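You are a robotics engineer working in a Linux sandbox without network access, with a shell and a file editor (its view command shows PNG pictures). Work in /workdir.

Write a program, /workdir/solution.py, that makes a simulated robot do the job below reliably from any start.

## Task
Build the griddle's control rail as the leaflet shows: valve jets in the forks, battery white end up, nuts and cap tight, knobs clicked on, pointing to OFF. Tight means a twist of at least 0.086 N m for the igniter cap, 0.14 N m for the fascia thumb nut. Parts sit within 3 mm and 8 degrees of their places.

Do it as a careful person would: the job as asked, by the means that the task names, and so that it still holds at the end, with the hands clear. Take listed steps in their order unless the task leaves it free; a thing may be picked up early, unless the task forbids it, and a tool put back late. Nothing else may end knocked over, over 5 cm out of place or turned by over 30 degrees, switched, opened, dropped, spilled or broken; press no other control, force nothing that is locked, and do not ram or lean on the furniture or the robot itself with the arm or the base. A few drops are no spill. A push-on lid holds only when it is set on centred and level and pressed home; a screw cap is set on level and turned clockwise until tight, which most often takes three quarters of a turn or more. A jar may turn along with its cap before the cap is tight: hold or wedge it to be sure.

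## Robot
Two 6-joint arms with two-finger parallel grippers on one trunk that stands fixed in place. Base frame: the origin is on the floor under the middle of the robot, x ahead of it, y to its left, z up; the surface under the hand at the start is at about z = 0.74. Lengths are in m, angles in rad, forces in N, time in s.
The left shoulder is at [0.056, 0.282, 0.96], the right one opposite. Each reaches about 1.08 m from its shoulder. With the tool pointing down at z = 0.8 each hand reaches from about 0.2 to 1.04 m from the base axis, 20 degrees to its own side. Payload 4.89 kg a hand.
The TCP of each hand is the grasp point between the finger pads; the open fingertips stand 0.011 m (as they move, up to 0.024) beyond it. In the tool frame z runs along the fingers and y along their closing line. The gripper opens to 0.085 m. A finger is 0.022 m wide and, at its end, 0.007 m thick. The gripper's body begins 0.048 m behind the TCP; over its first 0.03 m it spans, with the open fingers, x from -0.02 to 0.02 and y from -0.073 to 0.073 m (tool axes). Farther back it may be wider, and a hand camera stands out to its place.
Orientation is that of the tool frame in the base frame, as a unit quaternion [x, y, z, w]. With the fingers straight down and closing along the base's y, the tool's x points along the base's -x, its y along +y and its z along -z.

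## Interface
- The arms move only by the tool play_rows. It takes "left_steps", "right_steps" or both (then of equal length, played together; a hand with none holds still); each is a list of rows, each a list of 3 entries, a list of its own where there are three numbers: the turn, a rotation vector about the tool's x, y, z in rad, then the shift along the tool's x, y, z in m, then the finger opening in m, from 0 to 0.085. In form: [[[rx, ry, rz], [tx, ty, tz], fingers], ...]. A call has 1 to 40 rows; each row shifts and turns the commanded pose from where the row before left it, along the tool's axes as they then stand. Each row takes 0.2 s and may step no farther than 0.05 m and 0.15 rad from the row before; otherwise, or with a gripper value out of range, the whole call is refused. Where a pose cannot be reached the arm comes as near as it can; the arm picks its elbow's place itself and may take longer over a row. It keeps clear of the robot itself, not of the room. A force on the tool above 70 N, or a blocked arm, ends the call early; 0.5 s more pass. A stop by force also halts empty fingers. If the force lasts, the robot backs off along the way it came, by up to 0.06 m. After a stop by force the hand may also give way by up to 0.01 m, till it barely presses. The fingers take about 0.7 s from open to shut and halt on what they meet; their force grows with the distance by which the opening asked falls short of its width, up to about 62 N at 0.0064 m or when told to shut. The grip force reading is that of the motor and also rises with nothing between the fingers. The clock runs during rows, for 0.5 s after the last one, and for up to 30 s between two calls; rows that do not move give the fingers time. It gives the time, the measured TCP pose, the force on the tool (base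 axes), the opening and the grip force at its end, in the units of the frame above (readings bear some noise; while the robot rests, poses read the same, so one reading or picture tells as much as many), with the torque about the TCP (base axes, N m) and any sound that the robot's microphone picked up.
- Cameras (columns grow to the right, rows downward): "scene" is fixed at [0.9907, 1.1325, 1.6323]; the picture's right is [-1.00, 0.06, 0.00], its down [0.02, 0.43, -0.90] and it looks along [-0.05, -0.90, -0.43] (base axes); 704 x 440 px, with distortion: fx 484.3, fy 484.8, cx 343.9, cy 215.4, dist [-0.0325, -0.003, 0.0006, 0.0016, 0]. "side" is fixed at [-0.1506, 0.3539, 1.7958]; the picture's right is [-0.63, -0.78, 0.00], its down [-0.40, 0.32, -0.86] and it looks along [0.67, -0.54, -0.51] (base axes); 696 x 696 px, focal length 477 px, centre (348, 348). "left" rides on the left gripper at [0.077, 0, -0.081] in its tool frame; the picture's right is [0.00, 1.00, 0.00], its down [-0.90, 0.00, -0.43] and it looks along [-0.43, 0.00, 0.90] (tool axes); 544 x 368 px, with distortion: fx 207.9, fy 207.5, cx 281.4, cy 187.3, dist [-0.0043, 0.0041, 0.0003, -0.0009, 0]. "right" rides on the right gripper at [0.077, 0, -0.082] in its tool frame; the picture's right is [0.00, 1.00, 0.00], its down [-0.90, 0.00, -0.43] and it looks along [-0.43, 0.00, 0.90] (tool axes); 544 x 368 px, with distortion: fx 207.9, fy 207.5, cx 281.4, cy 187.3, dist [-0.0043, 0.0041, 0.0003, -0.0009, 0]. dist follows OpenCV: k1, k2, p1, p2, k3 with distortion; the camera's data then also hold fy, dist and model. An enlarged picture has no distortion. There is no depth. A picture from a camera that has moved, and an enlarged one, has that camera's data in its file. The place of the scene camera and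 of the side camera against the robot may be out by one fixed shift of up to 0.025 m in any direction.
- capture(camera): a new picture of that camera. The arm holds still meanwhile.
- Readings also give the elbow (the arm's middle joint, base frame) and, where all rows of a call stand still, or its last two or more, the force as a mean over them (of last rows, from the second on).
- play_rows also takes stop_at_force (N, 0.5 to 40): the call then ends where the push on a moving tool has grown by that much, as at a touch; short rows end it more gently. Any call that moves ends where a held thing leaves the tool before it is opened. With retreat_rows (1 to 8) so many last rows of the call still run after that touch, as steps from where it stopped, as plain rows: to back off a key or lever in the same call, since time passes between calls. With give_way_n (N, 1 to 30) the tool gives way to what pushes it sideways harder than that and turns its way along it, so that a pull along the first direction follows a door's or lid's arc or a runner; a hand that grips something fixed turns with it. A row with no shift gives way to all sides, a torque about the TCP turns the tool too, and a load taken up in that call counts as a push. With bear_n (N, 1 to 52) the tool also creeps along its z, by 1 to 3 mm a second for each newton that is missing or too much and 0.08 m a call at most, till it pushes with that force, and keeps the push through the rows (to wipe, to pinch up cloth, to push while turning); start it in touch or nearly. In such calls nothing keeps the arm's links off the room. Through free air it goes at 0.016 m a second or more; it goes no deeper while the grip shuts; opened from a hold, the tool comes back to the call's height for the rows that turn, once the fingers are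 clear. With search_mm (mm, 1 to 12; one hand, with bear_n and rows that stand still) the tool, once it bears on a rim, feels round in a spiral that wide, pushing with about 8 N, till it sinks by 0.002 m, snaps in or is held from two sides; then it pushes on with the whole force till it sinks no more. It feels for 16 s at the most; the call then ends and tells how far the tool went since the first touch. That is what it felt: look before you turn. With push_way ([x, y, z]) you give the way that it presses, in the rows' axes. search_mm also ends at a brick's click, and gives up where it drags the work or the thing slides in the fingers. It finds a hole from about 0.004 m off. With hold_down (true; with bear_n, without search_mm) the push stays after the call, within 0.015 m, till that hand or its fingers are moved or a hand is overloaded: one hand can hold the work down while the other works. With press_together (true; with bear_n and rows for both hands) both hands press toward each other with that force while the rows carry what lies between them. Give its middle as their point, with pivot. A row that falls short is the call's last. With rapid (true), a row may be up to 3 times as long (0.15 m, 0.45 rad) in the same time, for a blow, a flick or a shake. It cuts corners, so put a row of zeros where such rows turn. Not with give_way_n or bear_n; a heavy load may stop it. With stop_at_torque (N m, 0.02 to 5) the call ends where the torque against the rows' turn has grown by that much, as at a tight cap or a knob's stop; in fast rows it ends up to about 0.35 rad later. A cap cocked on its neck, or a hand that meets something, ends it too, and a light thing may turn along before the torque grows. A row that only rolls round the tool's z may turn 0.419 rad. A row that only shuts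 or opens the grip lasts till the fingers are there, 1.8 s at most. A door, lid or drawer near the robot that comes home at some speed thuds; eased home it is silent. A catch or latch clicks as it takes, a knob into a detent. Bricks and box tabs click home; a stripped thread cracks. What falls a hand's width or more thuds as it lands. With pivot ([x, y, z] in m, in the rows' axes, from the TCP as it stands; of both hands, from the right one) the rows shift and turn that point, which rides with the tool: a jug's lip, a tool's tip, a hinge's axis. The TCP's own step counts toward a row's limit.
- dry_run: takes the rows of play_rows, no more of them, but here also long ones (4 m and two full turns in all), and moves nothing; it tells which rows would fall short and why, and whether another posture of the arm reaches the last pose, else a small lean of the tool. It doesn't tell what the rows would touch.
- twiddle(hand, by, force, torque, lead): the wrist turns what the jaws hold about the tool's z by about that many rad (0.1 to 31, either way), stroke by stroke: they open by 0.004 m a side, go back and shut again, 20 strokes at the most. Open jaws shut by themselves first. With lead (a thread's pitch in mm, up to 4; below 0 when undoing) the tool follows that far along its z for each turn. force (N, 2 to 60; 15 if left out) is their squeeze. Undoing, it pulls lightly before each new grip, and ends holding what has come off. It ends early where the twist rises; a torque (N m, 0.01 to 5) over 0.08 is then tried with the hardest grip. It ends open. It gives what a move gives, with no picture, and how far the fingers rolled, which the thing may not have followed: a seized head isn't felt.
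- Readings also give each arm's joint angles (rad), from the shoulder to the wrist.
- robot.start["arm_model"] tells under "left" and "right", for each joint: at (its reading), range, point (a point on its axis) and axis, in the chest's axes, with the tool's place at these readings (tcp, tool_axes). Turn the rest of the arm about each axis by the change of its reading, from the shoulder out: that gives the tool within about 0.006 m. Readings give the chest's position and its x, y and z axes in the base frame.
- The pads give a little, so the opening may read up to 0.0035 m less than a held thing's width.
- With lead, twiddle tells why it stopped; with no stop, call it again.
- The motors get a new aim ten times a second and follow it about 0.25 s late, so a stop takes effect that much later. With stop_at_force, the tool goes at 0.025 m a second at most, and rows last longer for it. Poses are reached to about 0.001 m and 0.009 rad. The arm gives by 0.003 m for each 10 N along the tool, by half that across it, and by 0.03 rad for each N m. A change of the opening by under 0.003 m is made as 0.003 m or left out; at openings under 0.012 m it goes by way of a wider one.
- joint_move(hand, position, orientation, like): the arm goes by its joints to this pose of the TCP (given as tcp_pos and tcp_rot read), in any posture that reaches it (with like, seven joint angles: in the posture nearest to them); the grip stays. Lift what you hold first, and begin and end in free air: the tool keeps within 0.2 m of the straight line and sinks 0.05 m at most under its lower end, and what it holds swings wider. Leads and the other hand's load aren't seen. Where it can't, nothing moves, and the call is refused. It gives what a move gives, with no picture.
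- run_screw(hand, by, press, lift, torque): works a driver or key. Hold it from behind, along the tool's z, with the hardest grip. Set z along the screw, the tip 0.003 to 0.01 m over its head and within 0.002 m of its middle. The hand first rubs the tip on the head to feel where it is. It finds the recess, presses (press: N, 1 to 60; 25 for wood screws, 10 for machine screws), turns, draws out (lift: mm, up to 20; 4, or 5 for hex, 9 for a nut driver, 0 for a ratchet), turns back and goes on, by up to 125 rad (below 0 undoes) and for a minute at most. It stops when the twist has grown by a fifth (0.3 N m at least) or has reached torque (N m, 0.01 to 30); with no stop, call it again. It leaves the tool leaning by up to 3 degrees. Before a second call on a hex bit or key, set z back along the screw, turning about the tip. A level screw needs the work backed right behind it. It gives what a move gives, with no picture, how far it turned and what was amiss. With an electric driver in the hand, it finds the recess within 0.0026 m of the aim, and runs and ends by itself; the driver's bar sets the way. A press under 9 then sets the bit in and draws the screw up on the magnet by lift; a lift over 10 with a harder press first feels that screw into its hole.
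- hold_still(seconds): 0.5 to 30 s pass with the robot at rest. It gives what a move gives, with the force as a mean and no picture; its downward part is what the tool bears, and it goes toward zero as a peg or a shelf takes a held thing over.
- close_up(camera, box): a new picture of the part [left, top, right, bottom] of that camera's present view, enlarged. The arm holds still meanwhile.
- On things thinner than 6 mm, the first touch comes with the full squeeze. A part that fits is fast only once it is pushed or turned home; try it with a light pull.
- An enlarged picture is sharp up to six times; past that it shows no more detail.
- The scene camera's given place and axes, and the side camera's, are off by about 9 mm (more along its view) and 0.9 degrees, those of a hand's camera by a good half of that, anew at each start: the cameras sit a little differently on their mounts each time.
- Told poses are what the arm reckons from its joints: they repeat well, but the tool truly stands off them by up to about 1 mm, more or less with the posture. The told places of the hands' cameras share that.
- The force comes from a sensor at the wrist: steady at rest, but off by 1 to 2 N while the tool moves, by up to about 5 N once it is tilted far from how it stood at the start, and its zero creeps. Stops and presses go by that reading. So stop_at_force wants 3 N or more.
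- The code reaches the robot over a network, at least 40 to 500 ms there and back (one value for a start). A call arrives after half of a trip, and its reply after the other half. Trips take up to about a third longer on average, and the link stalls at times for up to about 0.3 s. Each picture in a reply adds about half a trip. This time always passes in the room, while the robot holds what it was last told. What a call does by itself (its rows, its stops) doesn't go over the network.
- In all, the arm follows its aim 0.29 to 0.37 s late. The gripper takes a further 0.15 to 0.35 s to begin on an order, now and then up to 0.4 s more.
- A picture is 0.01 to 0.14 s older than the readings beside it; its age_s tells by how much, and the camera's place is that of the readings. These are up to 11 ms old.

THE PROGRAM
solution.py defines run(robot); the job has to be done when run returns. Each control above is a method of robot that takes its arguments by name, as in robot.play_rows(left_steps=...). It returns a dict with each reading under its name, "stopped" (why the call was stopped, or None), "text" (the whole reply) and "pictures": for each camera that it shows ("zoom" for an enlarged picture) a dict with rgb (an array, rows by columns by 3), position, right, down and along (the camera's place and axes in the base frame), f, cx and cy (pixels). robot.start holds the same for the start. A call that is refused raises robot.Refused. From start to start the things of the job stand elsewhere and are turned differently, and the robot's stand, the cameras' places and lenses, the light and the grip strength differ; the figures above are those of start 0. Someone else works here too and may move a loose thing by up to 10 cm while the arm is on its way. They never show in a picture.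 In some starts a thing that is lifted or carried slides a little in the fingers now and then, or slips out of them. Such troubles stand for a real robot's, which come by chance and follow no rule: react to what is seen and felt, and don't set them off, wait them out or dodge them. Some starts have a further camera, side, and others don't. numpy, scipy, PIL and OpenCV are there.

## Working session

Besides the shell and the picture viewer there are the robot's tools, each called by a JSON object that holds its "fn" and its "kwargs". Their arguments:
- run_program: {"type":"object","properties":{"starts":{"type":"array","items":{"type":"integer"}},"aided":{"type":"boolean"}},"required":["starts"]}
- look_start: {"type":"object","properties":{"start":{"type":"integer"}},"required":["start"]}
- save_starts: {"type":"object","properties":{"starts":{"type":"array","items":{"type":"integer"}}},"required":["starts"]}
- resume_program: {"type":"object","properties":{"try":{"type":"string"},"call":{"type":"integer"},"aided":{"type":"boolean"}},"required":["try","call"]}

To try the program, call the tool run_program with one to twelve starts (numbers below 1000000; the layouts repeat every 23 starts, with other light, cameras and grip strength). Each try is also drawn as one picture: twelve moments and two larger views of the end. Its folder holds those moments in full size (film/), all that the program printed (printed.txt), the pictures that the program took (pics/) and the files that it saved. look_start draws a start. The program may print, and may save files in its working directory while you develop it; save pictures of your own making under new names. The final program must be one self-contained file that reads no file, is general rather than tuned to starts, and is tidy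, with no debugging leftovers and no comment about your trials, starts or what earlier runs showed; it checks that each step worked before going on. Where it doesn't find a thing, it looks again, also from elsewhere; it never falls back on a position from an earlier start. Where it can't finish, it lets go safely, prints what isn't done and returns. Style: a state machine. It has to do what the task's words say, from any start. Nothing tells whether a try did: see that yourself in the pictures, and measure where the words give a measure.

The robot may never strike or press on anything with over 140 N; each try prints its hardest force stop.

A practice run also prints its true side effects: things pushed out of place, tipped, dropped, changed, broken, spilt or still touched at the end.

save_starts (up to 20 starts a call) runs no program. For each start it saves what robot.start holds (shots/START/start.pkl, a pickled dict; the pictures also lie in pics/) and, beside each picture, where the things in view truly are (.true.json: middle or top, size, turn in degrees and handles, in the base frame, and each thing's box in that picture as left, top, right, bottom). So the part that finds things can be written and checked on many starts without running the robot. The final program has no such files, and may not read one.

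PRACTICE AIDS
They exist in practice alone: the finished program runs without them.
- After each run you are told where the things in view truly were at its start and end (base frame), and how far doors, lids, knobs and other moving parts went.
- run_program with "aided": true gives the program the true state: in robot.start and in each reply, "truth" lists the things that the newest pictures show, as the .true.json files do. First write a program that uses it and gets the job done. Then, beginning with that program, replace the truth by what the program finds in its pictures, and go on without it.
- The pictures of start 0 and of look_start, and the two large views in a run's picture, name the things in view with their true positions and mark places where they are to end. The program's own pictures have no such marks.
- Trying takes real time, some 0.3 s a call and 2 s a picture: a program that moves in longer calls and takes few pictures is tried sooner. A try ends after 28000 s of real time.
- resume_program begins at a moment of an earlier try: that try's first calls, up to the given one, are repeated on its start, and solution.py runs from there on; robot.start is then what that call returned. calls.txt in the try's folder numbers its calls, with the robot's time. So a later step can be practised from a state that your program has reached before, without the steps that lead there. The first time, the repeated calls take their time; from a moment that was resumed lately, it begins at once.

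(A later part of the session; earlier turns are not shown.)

```bash
cd /workdir; cat dev/src/00_head.py dev/src/10_kin.py dev/src/15_materials.py dev/src/20_shapes.py dev/src/25_parts.py
```

```text
"""Builds the griddle's control rail in the order of its leaflet.

Lengths are in metres, except in the shape tables, which are in millimetres.
A pose is a 4 x 4 matrix in the robot's base frame.
"""
import functools
import itertools
from dataclasses import dataclass, field

import cv2
import numpy as np
from scipy import ndimage
from scipy.spatial import ConvexHull, cKDTree
from scipy.spatial.transform import Rotation

HANDS = ("left", "right")
MM = 0.001
X, Y, Z = np.eye(3)


class Setback(Exception):
    """A step did not work; the state machine looks again and retries it."""


# --------------------------------------------------------------------------
# Rigid geometry
# --------------------------------------------------------------------------

def unit(vector):
    return vector / max(np.linalg.norm(vector), 1e-12)


def turn(axis, angle=1.0):
    return cv2.Rodrigues(np.asarray(axis, float) * angle)[0]


def pose(rotation=None, position=(0, 0, 0)):
    result = np.eye(4)
    if rotation is not None:
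        result[:3, :3] = rotation
    result[:3, 3] = position
    return result


def inverse(frame):
    return pose(frame[:3, :3].T, -frame[:3, :3].T @ frame[:3, 3])


def carry(frame, points):
    return np.asarray(points) @ frame[:3, :3].T + frame[:3, 3]


def shifted(frame, offset):
    return pose(frame[:3, :3], frame[:3, 3] + offset)


def turn_between(start, end):
    """The rotation vector, in the axes of start, that leads to end."""
    return Rotation.from_matrix(start[:3, :3].T @ end[:3, :3]).as_rotvec()


def angle_between(a, b):
    return float(np.arccos(np.clip(unit(a) @ unit(b), -1, 1)))


def angle_about(axis, a, b):
    a, b = a - axis * (a @ axis), b - axis * (b @ axis)
    return float(np.arctan2(axis @ np.cross(a, b), a @ b))


def swing(a, b):
    """The least rotation that takes the direction a to b."""
    axis = np.cross(a, b)
    if np.linalg.norm(axis) < 1e-9:
        axis = np.cross(a, X if abs(a[0]) < 0.9 else Y)
    return turn(unit(axis), angle_between(a, b))


def wrap(angle, period=2 * np.pi):
    return (angle + period / 2) % period - period / 2


def blend(start, end, share):
    return pose(start[:3, :3] @ turn(turn_between(start, end), share),
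                start[:3, 3] + share * (end[:3, 3] - start[:3, 3]))


def flattened(frame, level):
    return pose(turn(Z, angle_about(Z, X, frame[:3, 0])), (frame[0, 3], frame[1, 3], level))


def gap(a, b):
    return float(np.linalg.norm(a[:3, 3] - b[:3, 3]))


TOOL_DOWN = turn(Y, np.pi)


# --------------------------------------------------------------------------
# Kinematics
# --------------------------------------------------------------------------

class Kinematics:
    """Closed-form joint angles of one arm, in the posture family it starts in."""

    JOINTS = [0, 1, 3, 4, 5, 6]
    MARGINS = np.array([0.1, 0.1, 0.17, 0.1, 0.1, 0.06])

    def __init__(self, start, hand):
        model = start["arm_model"][hand]
        chest = pose(np.array(start["chest axes"]).T, start["chest position"])
        self.points = carry(chest, model["point"])[self.JOINTS]
        self.axes = np.array([unit(chest[:3, :3] @ model["axis"][j]) for j in self.JOINTS])
        self.zero = np.array(model["at"])[self.JOINTS]
        self.range = np.array(model["range"])[self.JOINTS]
        self.tool = chest[:3, :3] @ np.array(model["tool_axes"]).T
        self.base, self.normal, self.wrist_axis = self.points[0], self.axes[1], self.axes[4]
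        self.ahead = unit(np.cross(self.normal, Z))
        tcp = carry(chest, model["tcp"])
        self.length = (tcp - self.points[4]) @ self.tool[:, 2]
        wrist = tcp - self.length * self.tool[:, 2]
        self.aside = (wrist - self.base) @ self.normal
        self.overhang = (wrist - self.points[3]) @ self.wrist_axis
        self.handedness = np.sign(np.cross(self.normal, self.tool[:, 2]) @ self.wrist_axis)
        self.upper = self._flat(self.points[2] - self.points[1])
        self.fore = self._flat(self.points[3] - self.points[2])

    def _flat(self, vector):
        return complex(vector @ self.ahead, vector[2])

    def _wrist(self, position, direction):
        """All joints but the last, and the tool's axes with the last one at its reference."""
        reach = position - self.length * direction - self.base
        radius = np.hypot(reach[0], reach[1])
        if radius < 2 * abs(self.aside):
            return None
        pan = wrap(np.arctan2(reach[1], reach[0]) - np.arcsin(self.aside / radius)
                   - np.arctan2(self.ahead[1], self.ahead[0]))
        back = turn(Z, -pan)
        reach, direction = back @ reach, back @ direction
        axis = self.handedness * np.cross(self.normal, direction)
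        if np.linalg.norm(axis) < 0.25:
            return None
        axis = unit(axis)
        span = self._flat(self.base + reach - self.overhang * axis - self.points[1])
        upper, fore = abs(self.upper), abs(self.fore)
        cosine = (abs(span) ** 2 - upper ** 2 - fore ** 2) / (2 * upper * fore)
        if abs(cosine) >= 1:
            return None
        bend = np.arccos(cosine)
        lift = np.angle(self.upper / span * (upper + fore * np.exp(-1j * bend)))
        elbow = bend - np.angle(self.upper / self.fore)
        pitch = angle_about(self.normal, self.wrist_axis, axis)
        pitched = turn(self.normal, pitch) @ self.tool
        yaw = angle_about(axis, pitched[:, 2], direction)
        changes = [pan * self.axes[0, 2], lift, elbow,
                   (pitch - lift - elbow) * (self.axes[3] @ self.normal), yaw, 0.0]
        return self.zero + changes, back.T @ turn(axis, yaw) @ pitched

    def joints(self, tool):
        """The joint angles for a tool pose, or None where it is out of reach."""
        found = self._wrist(tool[:3, 3], tool[:3, 2])
        if found is None:
            return None
        angles, axes = found
        sense = np.sign(self.axes[5] @ self.tool[:, 2])
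        angles[5] = wrap(angles[5] + sense * angle_about(tool[:3, 2], axes[:, 0], tool[:3, 0]))
        inside = (angles > self.range[:, 0] + self.MARGINS) & (angles < self.range[:, 1] - self.MARGINS)
        return angles if inside.all() else None

    def reaches(self, *tools):
        return all(self.joints(tool) is not None for tool in tools)

    def knuckles(self, tool):
        """The middles of the three wrist joints at a pose within reach."""
        normal = turn(self.axes[0], self._wrist(tool[:3, 3], tool[:3, 2])[0][0] - self.zero[0]) @ self.normal
        last = tool[:3, 3] - self.length * tool[:3, 2]
        middle = last - self.overhang * unit(self.handedness * np.cross(normal, tool[:3, 2]))
        return np.array([last, middle, middle - self.aside * normal])

    def roll(self, tool):
        """The last joint's angle for a pose, which may lie a little out of reach."""
        _, axes = self.drawn_in(tool[:3, 3], tool[:3, 2])
        sense = np.sign(self.axes[5] @ self.tool[:, 2])
        return wrap(self.zero[5] + sense * angle_about(tool[:3, 2], axes[:, 0], tool[:3, 0]))

    def drawn_in(self, position, direction):
        """The nearest place toward the shoulder that the arm reaches, with the tool's reference axes."""
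        inward = unit((self.base - position) * [1, 1, 0])
        for distance in np.arange(0, 0.4, 0.003):
            found = self._wrist(position + distance * inward, direction)
            if found is not None and found[0][2] > self.range[2, 0] + self.MARGINS[2]:
                return position + distance * inward, found[1]
        raise Setback("a pose on the way is out of reach")

    def rolled(self, position, direction, roll):
        """The reachable pose at or near a place, with the last joint at the given angle."""
        position, axes = self.drawn_in(position, direction)
        sense = np.sign(self.axes[5] @ self.tool[:, 2])
        return pose(turn(direction, sense * (roll - self.zero[5])) @ axes, position)


# --------------------------------------------------------------------------
# Materials. A colour is (log red/green, log blue/green, log lightness) beside the grey of the board;
# each material has one or more shades, given as a colour and its spread.
# --------------------------------------------------------------------------

SHADES = {
    "mat": [((0, 0, -0.03), (0.025, 0.025, 0.17)), ((0.01, 0, -0.45), (0.03, 0.03, 0.22))],
    "wood": [((0.22, -0.27, -0.1), (0.045, 0.05, 0.2)), ((0.24, -0.27, -0.5), (0.045, 0.05, 0.22))],
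    "brass": [((0.28, -0.6, -0.72), (0.06, 0.1, 0.27)), ((0.16, -0.5, -0.1), (0.07, 0.14, 0.27)),
              ((0.03, -0.12, 0.4), (0.035, 0.12, 0.12))],
    "black": [((0.03, -0.02, -1.35), (0.045, 0.04, 0.35))],
    "red": [((1.15, -0.07, -0.5), (0.2, 0.06, 0.3))],
    "brown": [((0.34, -0.16, -0.8), (0.05, 0.035, 0.22)), ((0.22, -0.09, -0.95), (0.05, 0.03, 0.35))],
    "green": [((-0.4, -0.35, -0.82), (0.16, 0.07, 0.22))],
    "white": [((0.05, -0.05, 0.28), (0.045, 0.045, 0.18))],
    "steel": [((0.02, 0, -0.12), (0.03, 0.03, 0.25)), ((0, 0.01, -0.6), (0.03, 0.03, 0.3))],
    "sage": [((-0.03, -0.18, 0.15), (0.04, 0.045, 0.2))],
    "beech": [((0.2, -0.28, 0.05), (0.06, 0.07, 0.25))],
    "other": [((0.2, -0.2, -0.4), (0.5, 0.4, 0.7))],
}
MATERIALS = list(SHADES)
BLACK_LEVEL, BOARD_GREY = 24, 150


def colours_of(rgb):
    tones = np.log(rgb.astype(np.float32) + BLACK_LEVEL)
    return np.stack([tones[..., 0] - tones[..., 1], tones[..., 2] - tones[..., 1],
                     tones.mean(axis=-1) - np.log(BOARD_GREY + BLACK_LEVEL)], axis=-1).astype(np.float32)


def likeness(colours):
    """The log likelihood of each material, along a new first axis."""
    def density(middle, spread):
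        distance = np.sum(((colours - np.float32(middle)) / np.float32(spread)) ** 2, axis=-1)
        return (1 + distance / 5) ** -4 / np.float32(np.prod(spread))
    return np.log([sum(density(*shade) for shade in shades) / len(shades) + 0.05 for shades in SHADES.values()])

# --------------------------------------------------------------------------
# Shapes: unions of convex solids, with points along their edges and on their faces
# --------------------------------------------------------------------------

def sphere_points(count):
    index = np.arange(count) + 0.5
    height, angle = 1 - 2 * index / count, np.pi * (1 + 5 ** 0.5) * index
    radius = np.sqrt(1 - height ** 2)
    return np.column_stack([radius * np.cos(angle), radius * np.sin(angle), height])


def ball(centre, radius):
    return centre + radius * sphere_points(60)


def circle_points(count):
    angle = 2 * np.pi * (np.arange(count) + 0.5) / count
    return np.column_stack([np.cos(angle), np.sin(angle), np.zeros(count)])


def along_line(a, b, spacing):
    count = max(1, int(round(np.linalg.norm(b - a) / spacing)))
    return a + np.outer((np.arange(count) + 0.5) / count, b - a)


@dataclass
class Solid:
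    corners: np.ndarray
    material: str
    outlined: bool = True


@dataclass
class Mark:
    """Lines on a surface: the rim of a bore or the border of a colour."""
    points: np.ndarray
    tangents: np.ndarray
    normals: np.ndarray


def lathe(material, *profile, at=(0, 0, 0), axis=Z, sides=24, outlined=True):
    """A round solid from (height, radius) pairs."""
    corners = np.vstack([radius * circle_points(sides) + height * Z for height, radius in profile])
    return Solid((corners @ swing(Z, axis).T + at) * MM, material, outlined)


def block(material, x, y, z, bevel=0.0, outlined=True):
    """A box from its three (low, high) spans."""
    middle, half = np.mean([x, y, z], axis=1), np.ptp([x, y, z], axis=1) / 2
    signs = np.array(list(itertools.product((-1, 1), repeat=3)))
    halves = [half - bevel * (1 - axis) for axis in np.eye(3)] if bevel else [half]
    return Solid(np.vstack([middle + signs * h for h in halves]) * MM, material, outlined)


def rim(radius, at, facing=Z):
    """A circle on a level face, or, where facing is None, a band round an upright wall."""
    outward = circle_points(max(16, int(3 * radius)))
    normals = outward if facing is None else np.tile(facing, (len(outward), 1))
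    return Mark((radius * outward + at) * MM, np.cross(Z, outward), normals)


def stroke(a, b, facing=Z, spacing=1.5):
    a, b = np.array(a, float), np.array(b, float)
    points = along_line(a, b, spacing)
    return Mark(points * MM, np.tile(unit(b - a), (len(points), 1)), np.tile(facing, (len(points), 1)))


class Shape:
    SHRINK = 0.15 * MM

    def __init__(self, *pieces, spacing=1.5, most_per_edge=1000):
        self.pieces = pieces
        self.solids = [p for p in pieces if isinstance(p, Solid)]
        planes, edges, faces = [], [], []
        for solid in self.solids:
            hull = ConvexHull(solid.corners)
            planes.append(np.unique(hull.equations.round(7), axis=0))
            faces += self._face_samples(solid, hull, spacing * MM)
            if solid.outlined:
                edges += self._edge_samples(hull, spacing * MM, most_per_edge)
        edges += [np.hstack([m.points, m.tangents, m.normals, m.normals, np.ones((len(m.points), 1))])
                  for m in pieces if isinstance(m, Mark)]
        self.planes = np.vstack(planes)
        self.firsts = np.cumsum([0] + [len(p) for p in planes[:-1]])
        self.corners = np.vstack([s.corners for s in self.solids])
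        self.centre = (self.corners.min(0) + self.corners.max(0)) / 2
        self.radius = np.linalg.norm(self.corners - self.centre, axis=1).max()
        edges = np.vstack(edges + [np.empty((0, 13))])
        edges = edges[~self.contains(edges[:, :3])]
        self.edge_points, self.tangents, self.sides_a, self.sides_b = np.split(edges[:, :12], 4, axis=1)
        self.creased = edges[:, 12] > 0
        faces = np.vstack(faces)
        faces = faces[~self.contains(faces[:, :3] + 0.3 * MM * faces[:, 3:6])]
        self.face_points, self.face_normals, self.face_materials = faces[:, :3], faces[:, 3:6], faces[:, 6].astype(int)
        self._aspects = {}

    @staticmethod
    def _edge_samples(hull, spacing, most):
        samples = []
        for face, neighbours in enumerate(hull.neighbors):
            for corner, other in enumerate(neighbours):
                side_a, side_b = hull.equations[face, :3], hull.equations[other, :3]
                if other > face and side_a @ side_b < 0.99999:
                    a, b = hull.points[np.delete(hull.simplices[face], corner)]
                    points = along_line(a, b, max(spacing, np.linalg.norm(b - a) / most))
                    rest = np.concatenate([unit(b - a), side_a, side_b, [side_a @ side_b < 0.85]])
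                    if np.linalg.norm(b - a) > 0.45 * spacing:
                        samples.append(np.hstack([points, np.tile(rest, (len(points), 1))]))
        return samples

    @staticmethod
    def _face_samples(solid, hull, spacing):
        triangles = hull.points[hull.simplices]
        areas = np.linalg.norm(np.cross(triangles[:, 1] - triangles[:, 0], triangles[:, 2] - triangles[:, 0]), axis=1)
        count = int(areas.sum() / 2 / spacing ** 2) + 1
        index = np.arange(count)
        chosen = np.searchsorted(np.cumsum(areas) / areas.sum(), (index + 0.5) / count)
        root, share = np.sqrt(index * 0.7548777 % 1), index * 0.5698403 % 1
        weights = np.column_stack([1 - root, root * (1 - share), root * share])
        points = np.einsum("nk,nkd->nd", weights, triangles[chosen])
        return [np.column_stack([points, hull.equations[chosen, :3], np.full(count, MATERIALS.index(solid.material))])]

    def depths(self, points):
        """How far each point lies outside the nearest solid, by its planes; below zero inside."""
        heights = points @ self.planes[:, :3].T + self.planes[:, 3]
        return np.maximum.reduceat(heights, self.firsts, axis=1).min(axis=1) if len(points) else np.empty(0)

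    def contains(self, points):
        return self.depths(points) < -self.SHRINK

    def hides(self, points, eye):
        """Whether the line from each point to the eye passes through the shape."""
        hidden = np.zeros(len(points), bool)
        rays = eye - points
        nearest = np.clip(np.sum((self.centre - points) * rays, axis=1) / np.sum(rays ** 2, axis=1), 0, 1)
        near = np.linalg.norm(points + nearest[:, None] * rays - self.centre, axis=1) < self.radius
        if near.any():
            start = (points[near] @ self.planes[:, :3].T + self.planes[:, 3] + self.SHRINK).astype(np.float32)
            rate = (rays[near] @ self.planes[:, :3].T).astype(np.float32)
            rate[np.abs(rate) < 1e-9] = 1e-9
            crossing = -start / rate
            enter = np.maximum.reduceat(np.where(rate < 0, crossing, 0), self.firsts, axis=1)
            leave = np.minimum.reduceat(np.where(rate > 0, crossing, 1), self.firsts, axis=1)
            hidden[near] = (np.maximum(enter, 0) < np.minimum(leave, 1)).any(axis=1)
        return hidden

    def seen_edges(self, eye):
        """The edge samples that an eye, given in the shape's frame, sees, and which of them are outline."""
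        rays = eye - self.edge_points
        front_a, front_b = np.sum(rays * self.sides_a, axis=1) > 0, np.sum(rays * self.sides_b, axis=1) > 0
        outline = front_a != front_b
        index = np.flatnonzero(outline | (self.creased & front_a))
        index = index[~self.hides(self.edge_points[index], eye)]
        return index, outline[index]

    def seen_faces(self, eye, most=400):
        """Face samples that an eye sees, as dense as they would lie in its picture."""
        rays = eye - self.face_points
        facing = np.sum(rays * self.face_normals, axis=1) / np.linalg.norm(rays, axis=1)
        index = np.flatnonzero(facing > 0.15 + 0.85 * (np.arange(len(rays)) * 0.618034 % 1))
        index = index[::len(index) // most + 1]
        return index[~self.hides(self.face_points[index], eye)]

    def aspect(self, eye):
        """A thinned-out set of the edge and face samples seen from about that direction."""
        key = tuple(np.round(unit(eye - self.centre) * 7).astype(int))
        if key not in self._aspects:
            eye = self.centre + 0.19 * unit(np.array(key, float))
            edges, outline = self.seen_edges(eye)
            edges = np.concatenate([edges, edges[outline]])
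            self._aspects[key] = edges[::len(edges) // 110 + 1], self.seen_faces(eye, 90)
        return self._aspects[key]

    def surround(self, frame, margin):
        """Points that enclose the shape at a pose, with a margin."""
        return np.vstack([carry(frame, self.corners) + margin * way for way in (X, Y, Z, -X, -Y, -Z)])

    def lowest(self, frame):
        return float(carry(frame, self.corners)[:, 2].min())

# --------------------------------------------------------------------------
# The parts. Each frame has its origin under the part's middle; on the finished rail all frames are
# parallel, with x toward the forks and y toward the gas inlet.
# --------------------------------------------------------------------------

SOCKETS = (145, 80, -80, -145)
POSTS = (195, -195)
BOARD_HEIGHT = 12 * MM
WIDE_OPEN = 85 * MM
BOARD_SPAN = (-150, 180), (-420, 420)
FASCIA_END, FASCIA_TOP, FASCIA_UNDERSIDE = 215 * MM, 10.8 * MM, 9.3 * MM


def rail_pieces():
    pieces = [block("black", (-16, 16), (-210, 210), (15, 39), 1.0),
              block("steel", (-16, 16), (-16, 16), (39, 51)),
              lathe("brass", (210, 11), (220, 11), at=(0, 0, 27), axis=Y, sides=6, outlined=False),
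              lathe("brass", (220, 7), (236, 7), at=(0, 0, 27), axis=Y, sides=12, outlined=False)]
    for side in (-1, 1):
        pieces += [stroke((13.8 * side, -13, 51), (13.8 * side, 13, 51)),
                   stroke((-13, 13.8 * side, 51), (13, 13.8 * side, 51)),
                   block("steel", (-50, 50), (170 * side - 14.7, 170 * side + 14.7), (0, 3))]
    for y in SOCKETS:
        pieces += [lathe("brass", (39, 11.9), (51, 11.9), at=(0, y, 0)), rim(6.6, (0, y, 50)), rim(7.7, (0, y, 51)),
                   block("steel", (24.3, 31.7), (y + 5.7, y + 8.7), (39, 61.3)),
                   block("steel", (24.3, 31.7), (y - 8.7, y - 5.7), (39, 61.3)),
                   block("steel", (16, 32), (y - 9, y + 9), (36, 39), outlined=False)]
    for y in POSTS:
        pieces += [lathe("steel", (39, 8), (75, 8), at=(0, y, 0)),
                   lathe("steel", (75, 2.8), (91.2, 2.8), (92, 2.0), at=(0, y, 0), sides=12)]
    return pieces


def fascia_pieces():
    pieces = [block("sage", (-29, 29), (-215, 215), (0, 10.8)), rim(11.4, (0, 0, 10.8))]
    for y in SOCKETS:
        pieces += [rim(5.5, (0, y, 10.8)), rim(28, (0, y, 10.8))]
    return pieces + [rim(3.5, (0, y, 10.8)) for y in POSTS]


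RAIL = Shape(*rail_pieces(), spacing=2)
FASCIA = Shape(*fascia_pieces(), spacing=3, most_per_edge=28)
BOARD = Shape(block("mat", *BOARD_SPAN, (-12, 0)), spacing=12)
VALVE = Shape(lathe("brass", (0, 5.5), (0.8, 6.3), (11, 6.3)),
              block("brass", (-10.9, 10.9), (-10.9, 10.9), (11, 33), 1.8),
              lathe("brass", (33, 4), (60.3, 4), (61.3, 3), sides=16),
              lathe("brass", (11, 4.4), (32, 4.4), at=(0, 0, 17), axis=X, sides=16),
              lathe("brass", (32.6, 4.8), (40.8, 4.8), at=(0, 0, 17), axis=X, sides=16))
BARREL = Shape(block("black", (-13, 13), (-13, 13), (0, 12)),
               lathe("black", (12, 13.5), (33.2, 13.5), (34, 12.7)),
               lathe("black", (34, 10.5), (52.2, 10.5), (52.9, 9.8)), rim(8.4, (0, 0, 52.9)))
BATTERY = Shape(lathe("green", (0, 6.95), (35, 6.95)), lathe("white", (35, 6.95), (47.9, 6.95), (48.4, 6.45)),
                lathe("steel", (48.4, 2.5), (50, 2.5), sides=12))
CAP = Shape(lathe("black", (0, 14.6), (21.8, 14.6), (22.7, 13.8)),
            lathe("red", (22.7, 11.1), (24.5, 11.1), (27.5, 8.1)), rim(11.3, (0, 0, 0), -Z))
NUT = Shape(lathe("steel", (0, 6.6), (3.8, 6.6)), lathe("steel", (3.8, 10.85), (13.5, 10.85)),
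            rim(3.4, (0, 0, 13.5)), rim(3.4, (0, 0, 0), -Z))
KNOB = Shape(lathe("brown", (0, 17.9), (4.8, 17.9), (6.5, 16.1)),
             lathe("brown", (6.5, 12.1), (23.2, 12.1), (25.2, 10.1)),
             block("brown", (9, 19.2), (-4.4, 4.4), (6, 23.3), 1.3),
             block("white", (0, 11.5), (-1.6, 1.6), (25.2, 25.7)),
             block("white", (12, 18), (-1.6, 1.6), (23.3, 23.8)), rim(4.6, (0, 0, 0), -Z))
STANDS = Shape(*[lathe("beech", (0, 14.4), (12, 14.4), at=(x, y, 0), sides=16)
                 for x, y in itertools.product((-70, 30), (280, 355))],
               lathe("beech", (0, 14.9), (14, 14.9), at=(-105, 70, 0), sides=16), spacing=3)
NAME_PLATE = Shape(block("white", (-149, -130), (316, 420), (0, 0.5)), spacing=10)


@dataclass(frozen=True, eq=False)
class Kind:
    name: str
    shape: Shape
    places: tuple      # the (y, z) of each one on the finished rail
    period: float      # the turn about its axis that leaves it the same, or zero if any turn does
    telltales: tuple   # the materials that give it away in a picture
    fingertips: tuple  # how far down it the fingers may reach to put it in its place
    azimuths: tuple    # and from which sides
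    entry: float       # how far above its place it first meets its counterpart
    drop: float = 0.0  # how far above its place it is let go
    leans: tuple = (0,)  # how far the tool may lean against its axis


KINDS = {kind.name: kind for kind in (
    Kind("barrel", BARREL, ((0, 39),), np.pi / 2, ("black",), (16,), (0, np.pi / 6, np.pi / 3), 12 * MM),
    Kind("valve", VALVE, tuple((y, 40) for y in SOCKETS), 2 * np.pi, ("brass",), (14,), (0, np.pi), 11 * MM),
    Kind("fascia", FASCIA, ((0, 66),), 2 * np.pi, (), (1.6,), (np.pi / 2, -np.pi / 2), 35 * MM,
         leans=(0, 0.2, -0.2)),
    Kind("nut", NUT, tuple((y, 77) for y in POSTS), 0.0, ("steel", "white"), (3.5,), (0,), 15 * MM),
    Kind("battery", BATTERY, ((0, 52),), 0.0, ("green", "white"), (36,), (0,), 40 * MM, 7 * MM),
    Kind("cap", CAP, ((0, 82),), 0.0, ("black", "red"), (6, 13.7), (0,), 14 * MM),
    Kind("knob", KNOB, tuple((y, 81) for y in SOCKETS), 2 * np.pi, ("brown",), (9, 13.7),
         tuple(side + turned for turned in (0, 0.35, -0.35) for side in (0, np.pi)), 21 * MM))}


@dataclass(eq=False)
class Part:
    kind: Kind
    frame: np.ndarray
    score: float = 0.0

    @property
    def body(self):
        return self.kind.shape, self.frame

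    @property
    def centre(self):
        return carry(self.frame, self.kind.shape.centre)

    @property
    def tilt(self):
        return angle_between(self.frame[:3, 2], Z)

    def distances(self, points):
        return self.kind.shape.depths(carry(inverse(self.frame), points))


def fingertip(opening):
    """How far the fingertips stand beyond the TCP."""
    return np.sqrt(0.0575 ** 2 - (opening / 2 - 0.0055) ** 2) - 0.0332


def link(width, *corners):
    """A flat link of the gripper from its (y, z) outline."""
    return Solid(np.array([(x, y, z) for x in (-width, width) for y, z in corners]) * MM, "black", False)


@functools.cache
def _gripper(opening, fingers_only):
    pad, tip = opening / 2, fingertip(opening * MM) / MM
    knee = 55.2 + 6.9 * opening / 85, -63.5 - 23.8 * opening / 85
    pieces = [block("black", (-31, 31), (-38, 38), (-95, -65), 8, False),
              lathe("black", (-240, 40), (-95, 40), sides=12, outlined=False),
              Solid(np.array([(x, y, z) for x, z in ((56, -87), (97, -68), (108, -92), (66, -112), (35, -125))
                              for y in (-45, 45)]) * MM, "other", False)]
    for side in (-1, 1):
        outlines = [(11, (pad, tip), (pad + 7.3, tip), (pad + 8.5, tip - 38), (pad, tip - 38)),
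                    (13.5, (pad + 5, tip - 20), (pad + 12, tip - 22), (pad + 31, tip - 48), (pad + 28, tip - 57),
                     (pad + 2, tip - 48)),
                    (19.5, (pad + 2, tip - 42), (pad + 12, tip - 40), (20, -80), (8, -76)),
                    (9, (pad + 21, tip - 52), (pad + 30, tip - 46), (knee[0] + 7, knee[1]), (knee[0], knee[1] - 7),
                     (30, -90))]
        pieces += [link(width, *[(side * y, z) for y, z in corners]) for width, *corners in outlines]
    return Shape(*pieces[3 * fingers_only:], spacing=5)


def gripper_shape(opening, fingers_only=False):
    return _gripper(round(opening / MM), fingers_only)
```

```bash
cd /workdir; cat dev/src/30_camera.py dev/src/40_fit.py dev/src/45_rail.py dev/src/48_bench.py
```

```text
# --------------------------------------------------------------------------
# Cameras
# --------------------------------------------------------------------------

def told_pose(picture):
    axes = np.array([picture["right"], picture["down"], picture["along"]], float).T
    return pose(Rotation.from_matrix(axes).as_matrix(), picture["position"])


class Camera:
    """A hand's camera, with the measured correction of its mount and the gains that undo its colour cast."""

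    def __init__(self, picture, tool):
        self.mount = inverse(tool) @ told_pose(picture)
        self.correction, self.gains = np.eye(4), np.ones(3)
        self.focal, self.middle = picture["f"], np.array([picture["cx"], picture["cy"]])
        self.size = np.array(picture["rgb"].shape[1::-1])

    def box_round(self, tool, points):
        """The part of the camera's view that holds the points."""
        local = carry(inverse(tool @ self.mount @ self.correction), points)
        pixels = np.clip(self.middle + self.focal * local[:, :2] / np.maximum(local[:, 2:], 0.02), 0, self.size)
        half = max(np.max(np.ptp(pixels, axis=0) / self.size), 1 / 6) * self.size / 2
        middle = np.clip((pixels.min(axis=0) + pixels.max(axis=0)) / 2, half, self.size - half)
        return np.round(np.concatenate([middle - half, middle + half])).astype(int).tolist()

    def tool_for(self, centre, distance, heading, slant, lean=0.0):
        """The tool pose from which the camera sees a point at that distance, heading and angle off the vertical."""
        rotation = turn(Z, heading) @ TOOL_DOWN @ turn(Y, -lean)
        sight = turn(Z, heading) @ [np.sin(slant), 0, -np.cos(slant)]
        return pose(rotation, centre - distance * sight - rotation @ self.mount[:3, 3])


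class View:
    """One undistorted picture with the place it was taken from."""

    def __init__(self, picture, camera, opening):
        self.rgb = np.ascontiguousarray(picture["rgb"])
        self.camera, self.opening = camera, opening
        self.told = told_pose(picture)
        self.tool = self.told @ inverse(camera.mount)
        self.focal = float(picture["f"])
        self.middle = np.array([picture["cx"], picture["cy"]]) - 0.5
        self.size = np.array(self.rgb.shape[1::-1])
        self.tones = cv2.GaussianBlur(np.log(self.rgb.astype(np.float32) + BLACK_LEVEL), (0, 0), 0.7)
        self.blockers = [(gripper_shape(opening, fingers_only=True), self.tool)]

    @property
    def frame(self):
        return self.told @ self.camera.correction

    @property
    def eye(self):
        return self.frame[:3, 3]

    def project(self, points):
        """Pixels and depths of points in the base frame."""
        local = carry(inverse(self.frame), points)
        depth = np.maximum(local[..., 2], 1e-3)
        return self.middle + self.focal * local[..., :2] / depth[..., None], depth

    def on_level(self, pixels, level):
        """Where the pixels' lines of sight meet a level plane."""
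        pixels = np.asarray(pixels, float)
        rays = np.concatenate([(pixels - self.middle) / self.focal, np.ones(pixels.shape[:-1] + (1,))], axis=-1)
        rays = rays @ self.frame[:3, :3].T
        return self.eye + rays * (level - self.eye[2]) / np.minimum(rays[..., 2:], -1e-3)

    def shows(self, points, border=3, others=()):
        """Whether points lie in the picture and behind neither the gripper nor other things."""
        pixels, _ = self.project(points)
        shown = np.all((pixels > border) & (pixels < self.size - 1 - border), axis=1)
        for shape, frame in [*self.blockers, *others]:
            back = inverse(frame)
            shown[shown] = ~shape.hides(carry(back, points[shown]), carry(back, self.eye))
        return shown

    def balanced(self):
        """The picture without colour cast, at an even exposure."""
        rgb = (self.rgb * self.camera.gains).astype(np.float32)
        return rgb * (BOARD_GREY / max(np.percentile(rgb[::3, ::3, 1], 65), 1.0))

    def outlines(self, things, zoom=1.0):
        """A mask of the pixels that shapes at their poses cover."""
        mask = np.zeros(np.round(self.size[::-1] * zoom).astype(int), np.uint8)
        for shape, frame in things:
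            for solid in shape.solids:
                pixels, depth = self.project(carry(frame, solid.corners))
                if depth.min() > 0.01:
                    corners = np.clip((pixels + 0.5) * zoom - 0.5, -4000, 4000)
                    cv2.fillConvexPoly(mask, cv2.convexHull(np.round(corners * 4).astype(np.int32)), 1, shift=2)
        return mask

    @staticmethod
    def sample(image, pixels):
        pixels = np.asarray(pixels, np.float32)
        grid = pixels if pixels.ndim == 3 else pixels[None]
        values = cv2.remap(image, grid[..., 0], grid[..., 1], cv2.INTER_LINEAR, borderMode=cv2.BORDER_REPLICATE)
        return values if pixels.ndim == 3 else values[0]


# --------------------------------------------------------------------------
# Fitting shapes to the edges in pictures
# --------------------------------------------------------------------------

FAINT_EDGE = 0.012


@dataclass
class Edges:
    """A shape's edge samples in one view, and where the picture's edges lie across them."""
    view: View
    points: np.ndarray
    pixels: np.ndarray
    normals: np.ndarray
    scale: np.ndarray
    outline: np.ndarray
    offsets: np.ndarray = None
    strengths: np.ndarray = None

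    @classmethod
    def of(cls, shape, frame, view, others=()):
        index, outline = shape.seen_edges(carry(inverse(frame), view.eye))
        points = carry(frame, shape.edge_points[index])
        pixels, depth = view.project(points)
        runs = view.project(points + MM * shape.tangents[index] @ frame[:3, :3].T)[0] - pixels
        lengths = np.linalg.norm(runs, axis=1)
        scale = view.focal / depth
        kept = view.shows(points, others=others) & (lengths > 0.3 * MM * scale)
        normals = runs[kept, ::-1] * [1, -1] / lengths[kept, None]
        return cls(view, points[kept], pixels[kept], normals, scale[kept], outline[kept])

    def seek(self, reach, shift=(0, 0)):
        """Finds the likeliest edge within reach of each sample."""
        self.offsets, self.strengths = np.zeros((2, len(self.points)))
        if not len(self.points):
            return self
        span = max(reach * self.scale.mean(), 1.5)
        step = max(0.7, span / 10)
        steps = step * np.arange(-int(span / step) - 3, int(span / step) + 4)
        across = (self.pixels + shift)[:, None] + steps[:, None] * self.normals[:, None]
        along = (self.normals[:, ::-1] * [1, -1])[:, None] * max(1.0, 0.3 * MM * self.scale.mean())
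        profile = sum(View.sample(self.view.tones, across + side * along) for side in (-1, 0, 1)) / 3
        slope = np.linalg.norm(profile[:, 2:] - profile[:, :-2], axis=2) / (2 * min(step, 1.2) * np.sqrt(3))
        before, here, after = slope[:, :-2], slope[:, 1:-1], slope[:, 2:]
        worth = np.where((here >= before) & (here > after) & (here > FAINT_EDGE),
                         np.sqrt(here) * np.exp(-(steps[2:-2] / span) ** 2), 0)
        rows, best = np.arange(len(worth)), worth.argmax(axis=1)
        before, here, after = before[rows, best], here[rows, best], after[rows, best]
        fine = 0.5 * (before - after) / np.minimum(before - 2 * here + after, -1e-9)
        self.offsets = steps[2:-2][best] + step * np.clip(fine, -0.5, 0.5) + self.normals @ shift
        self.strengths = np.where(worth[rows, best] > 0, here / (here + 3 * FAINT_EDGE), 0)
        return self

    def weights(self, spread):
        """Robust weights, given how far off a true edge may still be."""
        sigma = np.hypot(0.5, spread * self.scale)
        return self.strengths / (sigma ** 2 * (1 + (self.offsets / sigma) ** 2) ** 2)

    def rates(self, frame):
        """How the offsets follow a turn and a shift of the shape, about and along a frame's axes."""
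        camera = self.view.frame
        slope = (self.pixels - self.view.middle) / self.view.focal
        pull = np.column_stack([self.normals, -np.sum(self.normals * slope, axis=1)]) * self.scale[:, None]
        pull = pull @ camera[:3, :3].T @ frame[:3, :3]
        return np.hstack([np.cross(carry(inverse(frame), self.points), pull), pull])

    def support(self):
        """For each sample, how well an edge bears it out, from 0 to 1."""
        sigma = np.hypot(0.9, 0.3 * MM * self.scale)
        return np.minimum(1, 1.6 * self.strengths) * np.exp(-0.5 * (self.offsets / sigma) ** 2)


def edges_of(bodies, views, others):
    return [Edges.of(*body, view, [*others, *bodies[:index], *bodies[index + 1:]])
            for index, body in enumerate(bodies) for view in views]


def moved(bodies, motion):
    return [(shape, motion @ frame) for shape, frame in bodies]


def twisted(twist):
    return pose(turn(twist[:3]), twist[3:])


def slack(tilt, yaw, across, height):
    """How far a pose may be from its guess: radians about, and metres along, the axes of its frame."""
    return np.array([tilt, tilt, yaw, across, across, height])


FREE = slack(0.5, 0.5, 0.02, 0.02)
EDGE_TRUST = 0.1


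def robust_step(terms, so_far, spreads, reach):
    """The change of some unknowns that best closes the offsets of edges, each given with its rates.

    The unknowns, which have changed so far already, are held to their spreads.
    """
    total = np.zeros(len(spreads))
    for share in (1.0, 0.55, 0.3):
        matrix, vector = np.diag(spreads ** -2.0), -(so_far + total) / spreads ** 2
        for match, rates in terms:
            weighted = rates.T * EDGE_TRUST * match.weights(share * reach * MM)
            matrix, vector = matrix + weighted @ rates, vector + weighted @ match.offsets
        change = np.linalg.solve(matrix, vector)
        total += change
        for match, rates in terms:
            match.offsets = match.offsets - rates @ change
    return total


def displacement(bodies, anchor, views, freedom, reaches, others=()):
    """The one motion, about an anchor, that brings the edges of shapes at their poses onto those of the views.

    Reaches are in millimetres.
    """
    twist, motion = np.zeros(6), np.eye(4)
    for reach in reaches:
        matches = [match.seek(reach * MM) for match in edges_of(moved(bodies, motion), views, others)]
        pivot = shifted(anchor, anchor[:3, :3] @ twist[3:])
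        twist = twist + robust_step([(match, match.rates(pivot)) for match in matches], twist, freedom, reach)
        motion = anchor @ twisted(twist) @ inverse(anchor)
    return motion


def fit(shape, guess, views, freedom=FREE, reaches=(3, 2, 1.2, 0.8, 0.6), axes=None, others=()):
    """Moves a shape from the guess until its edges lie on those of the views."""
    anchor = pose(guess[:3, :3] if axes is None else axes, carry(guess, shape.centre))
    return displacement([(shape, guess)], anchor, views, freedom, reaches, others) @ guess


def joint_support(bodies, views, others=()):
    """The share of the edges of shapes at their poses that the views bear out; outlines count double."""
    matches = [match.seek(0.7 * MM) for match in edges_of(bodies, views, others)]
    weights = np.concatenate([1.0 + match.outline for match in matches])
    return float(np.concatenate([match.support() for match in matches]) @ weights / max(weights.sum(), 30))


def edge_support(shape, frame, views, others=()):
    return joint_support([(shape, frame)], views, others)


# --------------------------------------------------------------------------
# Finding the board and the rail, and measuring the cameras against them
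# --------------------------------------------------------------------------

class Grid:
    """A level grid over the bench, on which pictures are laid side by side."""

    def __init__(self, frame, x_span, y_span, pitch):
        self.pitch = pitch
        self.local = np.stack(np.meshgrid(np.arange(*x_span, pitch), np.arange(*y_span, pitch), [0.0],
                                          indexing="ij"), axis=-1)[:, :, 0]
        self.points = carry(frame, self.local)

    def lay(self, view, image):
        """An image of the view, of any size, as it falls on the grid, and the cells that it shows."""
        pixels, _ = view.project(self.points)
        inside = np.all((pixels > 1) & (pixels < view.size - 2), axis=-1)
        hidden = View.sample(cv2.dilate(view.outlines(view.blockers), np.ones((9, 9), np.uint8)), pixels)
        return View.sample(image, (pixels + 0.5) * image.shape[1] / view.size[0] - 0.5), inside & (hidden == 0)

    def mosaic(self, views, images):
        laid = [self.lay(view, image.astype(np.float32)) for view, image in zip(views, images)]
        return sum(image * shown for image, shown in laid) / np.maximum(sum(shown for _, shown in laid), 1)

    def best_fit(self, image, pattern, reach, yaws):
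        """The match and the pose at which a pattern, a function of its own x and y, fits an image on the grid best."""
        half = int(reach / self.pitch)
        x, y = np.mgrid[-half:half + 1, -half:half + 1] * self.pitch
        best = -np.inf, None
        for yaw in yaws:
            kernel = pattern(x * np.cos(yaw) + y * np.sin(yaw), y * np.cos(yaw) - x * np.sin(yaw)).astype(np.float32)
            match = cv2.filter2D(image.astype(np.float32), -1, kernel / np.abs(kernel).sum(),
                                 borderType=cv2.BORDER_CONSTANT)
            if match.max() > best[0]:
                best = float(match.max()), pose(turn(Z, yaw), self.points.reshape(-1, 3)[match.argmax()])
        return best


def disc(radius):
    size = 2 * max(1, int(round(radius))) + 1
    return cv2.getStructuringElement(cv2.MORPH_ELLIPSE, (size, size))


def within(x, y, spans, margin=0.0):
    (x_low, x_high), (y_low, y_high) = np.array(spans) * MM
    return (x > x_low - margin) & (x < x_high + margin) & (y > y_low - margin) & (y < y_high + margin)


def off_sockets(x, y):
    return np.min([np.hypot(x, y - socket * MM) for socket in SOCKETS], axis=0)


def find_board(views, table):
    """The board's rough pose. It is a grey oblong on warmer wood."""
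    grid = Grid(pose(None, (0, 0, table + BOARD_HEIGHT)), (0.4, 1.25), (-0.9, 0.9), 0.005)
    colours = {view: colours_of(view.rgb) for view in views}
    coolest = {}
    for camera in {view.camera for view in views}:
        laid = [grid.lay(view, colours[view]) for view in views if view.camera is camera]
        lit = np.concatenate([image[shown & (image[..., 2] > -0.4)] for image, shown in laid])
        coolest[camera] = np.percentile(lit[:, 0] - lit[:, 1], 10)
    grey = [np.clip(1.5 - (colours[view] @ [1, -1, 0] - coolest[view.camera]) / 0.16, -1, 1) for view in views]
    match, frame = grid.best_fit(
        grid.mosaic(views, grey),
        lambda x, y: 2.0 * within(x, y, BOARD_SPAN) - within(x, y, BOARD_SPAN, 0.04) - within(x, y, BOARD_SPAN, -0.04),
        0.52, np.radians(np.arange(-30, 31, 2)))
    if match < 0.4:
        raise Setback("the board was not found")
    return frame


def balance(camera, views, board):
    """Sets a camera's gains so that the board looks neutral."""
    grid = Grid(board, *np.array(BOARD_SPAN) * 0.9 * MM, 0.005)
    laid = [grid.lay(view, view.rgb) for view in views if view.camera is camera]
    camera.gains = BOARD_GREY / np.median(np.concatenate([rgb[shown] for rgb, shown in laid]), axis=0)


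def find_bar(views, board):
    """The bare rail's rough pose, by its long dark bar with the four brass sockets."""
    top, spans = 45 * MM, ((-16, 16), (-210, 210))
    grid = Grid(shifted(board, top * Z), (-0.2, 0.22), (-0.45, 0.45), 0.003)
    colours = [colours_of(view.balanced()) for view in views]
    dark = grid.mosaic(views, [np.clip(-image[..., 2] / 0.3, 0, 1) for image in colours])
    warm = grid.mosaic(views, [np.clip(image @ [1, -1, 0] / 0.4 - 0.2, 0, 1) for image in colours])
    brass = cv2.morphologyEx(warm, cv2.MORPH_TOPHAT, disc(6))

    def pattern(x, y):
        bar, around = within(x, y, spans) - 2.5 * (off_sockets(x, y) < 0.012), within(x, y, spans, 0.015)
        return bar - around * bar.sum() / around.sum()

    match, frame = grid.best_fit(dark - 2 * brass, pattern, 0.24, np.radians(np.arange(-50, 51, 1)))
    trace("bar", match, tw(np.eye(4), frame))  #dev
    if match < 0.12:
        raise Setback("the rail was not found")
    return shifted(frame, -top * Z)


MOUNT_SLACK = slack(0.012, 0.012, 0.005, 0.008)
RAIL_SLACK = slack(0.001, 0.03, 0.02, 0.01)
LEVEL_MOTIONS = [2, 3, 4]


def calibrate(board, rail, views, reaches):
    """Refines the poses of the board and the rail and the mounts of the views' cameras together.

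    The unknowns are a twist of the rail with the board, a level one of the board alone, and one for each camera.
    """
    cameras = list(dict.fromkeys(view.camera for view in views))
    spreads = np.concatenate([RAIL_SLACK, RAIL_SLACK[LEVEL_MOTIONS]] + [MOUNT_SLACK] * len(cameras))
    for reach in reaches:
        terms = []
        for view, (shape, frame) in itertools.product(views, ((RAIL, rail), (BOARD, board))):
            match = Edges.of(shape, frame, view, [(RAIL, rail)] * (shape is BOARD)).seek(reach * MM)
            rates = [match.rates(rail), match.rates(board)[:, LEVEL_MOTIONS] * (shape is BOARD)]
            rates += [-match.rates(view.frame) * (camera is view.camera) for camera in cameras]
            terms.append((match, np.hstack(rates)))
        so_far = np.concatenate([turn_between(np.eye(4), rail) * [1, 1, 0], np.zeros(6)] + [
            np.r_[turn_between(np.eye(4), camera.correction), camera.correction[:3, 3]] for camera in cameras])
        change = robust_step(terms, so_far, spreads, reach)
        board = rail @ twisted(change[:6]) @ inverse(rail) @ board @ twisted(np.r_[0, 0, change[6:9], 0])
        rail = rail @ twisted(change[:6])
        for camera, twist in zip(cameras, change[9:].reshape(-1, 6)):
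            camera.correction = camera.correction @ twisted(twist)
    return board, rail

# --------------------------------------------------------------------------
# The bench: what is known to be where
# --------------------------------------------------------------------------

class Bench:
    """The table, the board with the rail, and the parts found so far."""

    def __init__(self, board, rail, views):
        self.board, self.rail = board, rail
        self.loose, self.fitted = [], []
        self.table_span = self._table_span(views)

    def _table_span(self, views):
        grid = Grid(shifted(self.board, -BOARD_HEIGHT * Z), (-0.4, 0.21), (-0.9, 0.9), 0.004)
        x, y = grid.local[..., 0], grid.local[..., 1]
        top = within(x, y, BOARD_SPAN, 0.012)
        for view in views:
            colours, shown = grid.lay(view, colours_of(view.balanced()))
            alike = likeness(colours)
            top |= shown & (alike[MATERIALS.index("wood")] > alike[MATERIALS.index("other")] + 2.5)
        rows = ndimage.binary_closing(top[:, np.abs(y[0]) < 0.4].mean(axis=1) > 0.5, iterations=2)
        columns = ndimage.binary_closing(top[np.abs(x[:, 0]) < 0.14].mean(axis=0) > 0.4, iterations=2)
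        spans = []
        for inside, places in ((rows, x[:, 0]), (columns, y[0])):
            runs, _ = ndimage.label(inside)
            run = places[runs == runs[np.abs(places).argmin()]]
            spans.append((run.min() / MM, run.max() / MM))
        return spans

    @property
    def level(self):
        return self.board[2, 3]

    def local(self, points):
        return carry(inverse(self.board), points)

    def on_board(self, points, margin=0.0):
        local = self.local(points)
        return within(local[..., 0], local[..., 1], BOARD_SPAN, margin)

    def on_table(self, points, margin=0.0):
        local = self.local(points)
        return within(local[..., 0], local[..., 1], self.table_span, margin)

    def ground(self, points, margin=0.0):
        return self.level - BOARD_HEIGHT * ~self.on_board(points, margin)

    def clearance(self, shape, frame):
        """How far a shape floats above the table or the board."""
        points = carry(frame, np.vstack([shape.corners, shape.edge_points]))
        return float(np.min(points[:, 2] - self.ground(points, -MM)))

    def bodies(self, without=()):
        """Everything that stands on the table or the board, as shapes with their poses."""
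        return ([(RAIL, self.rail), (STANDS, self.board), (NAME_PLATE, self.board)]
                + [part.body for part in self.loose + self.fitted if part not in without])

    def assembly(self):
        return [(RAIL, self.rail)] + [part.body for part in self.fitted]

    def move_assembly(self, motion):
        """Takes note that the rail, which only stands on the board, has slid with all that is on it."""
        rail = flattened(motion @ self.rail, self.level)
        for part in self.fitted:
            part.frame = rail @ inverse(self.rail) @ part.frame
        self.rail = rail

    def missing(self, kind):
        return len(kind.places) - sum(part.kind is kind for part in self.loose + self.fitted)

    def open_seats(self, kind):
        seats = [self.rail @ pose(None, (0, y * MM, z * MM)) for y, z in kind.places]
        return [seat for seat in seats if not any(part.kind is kind and gap(part.frame, seat) < 0.02
                                                  for part in self.fitted)]
```

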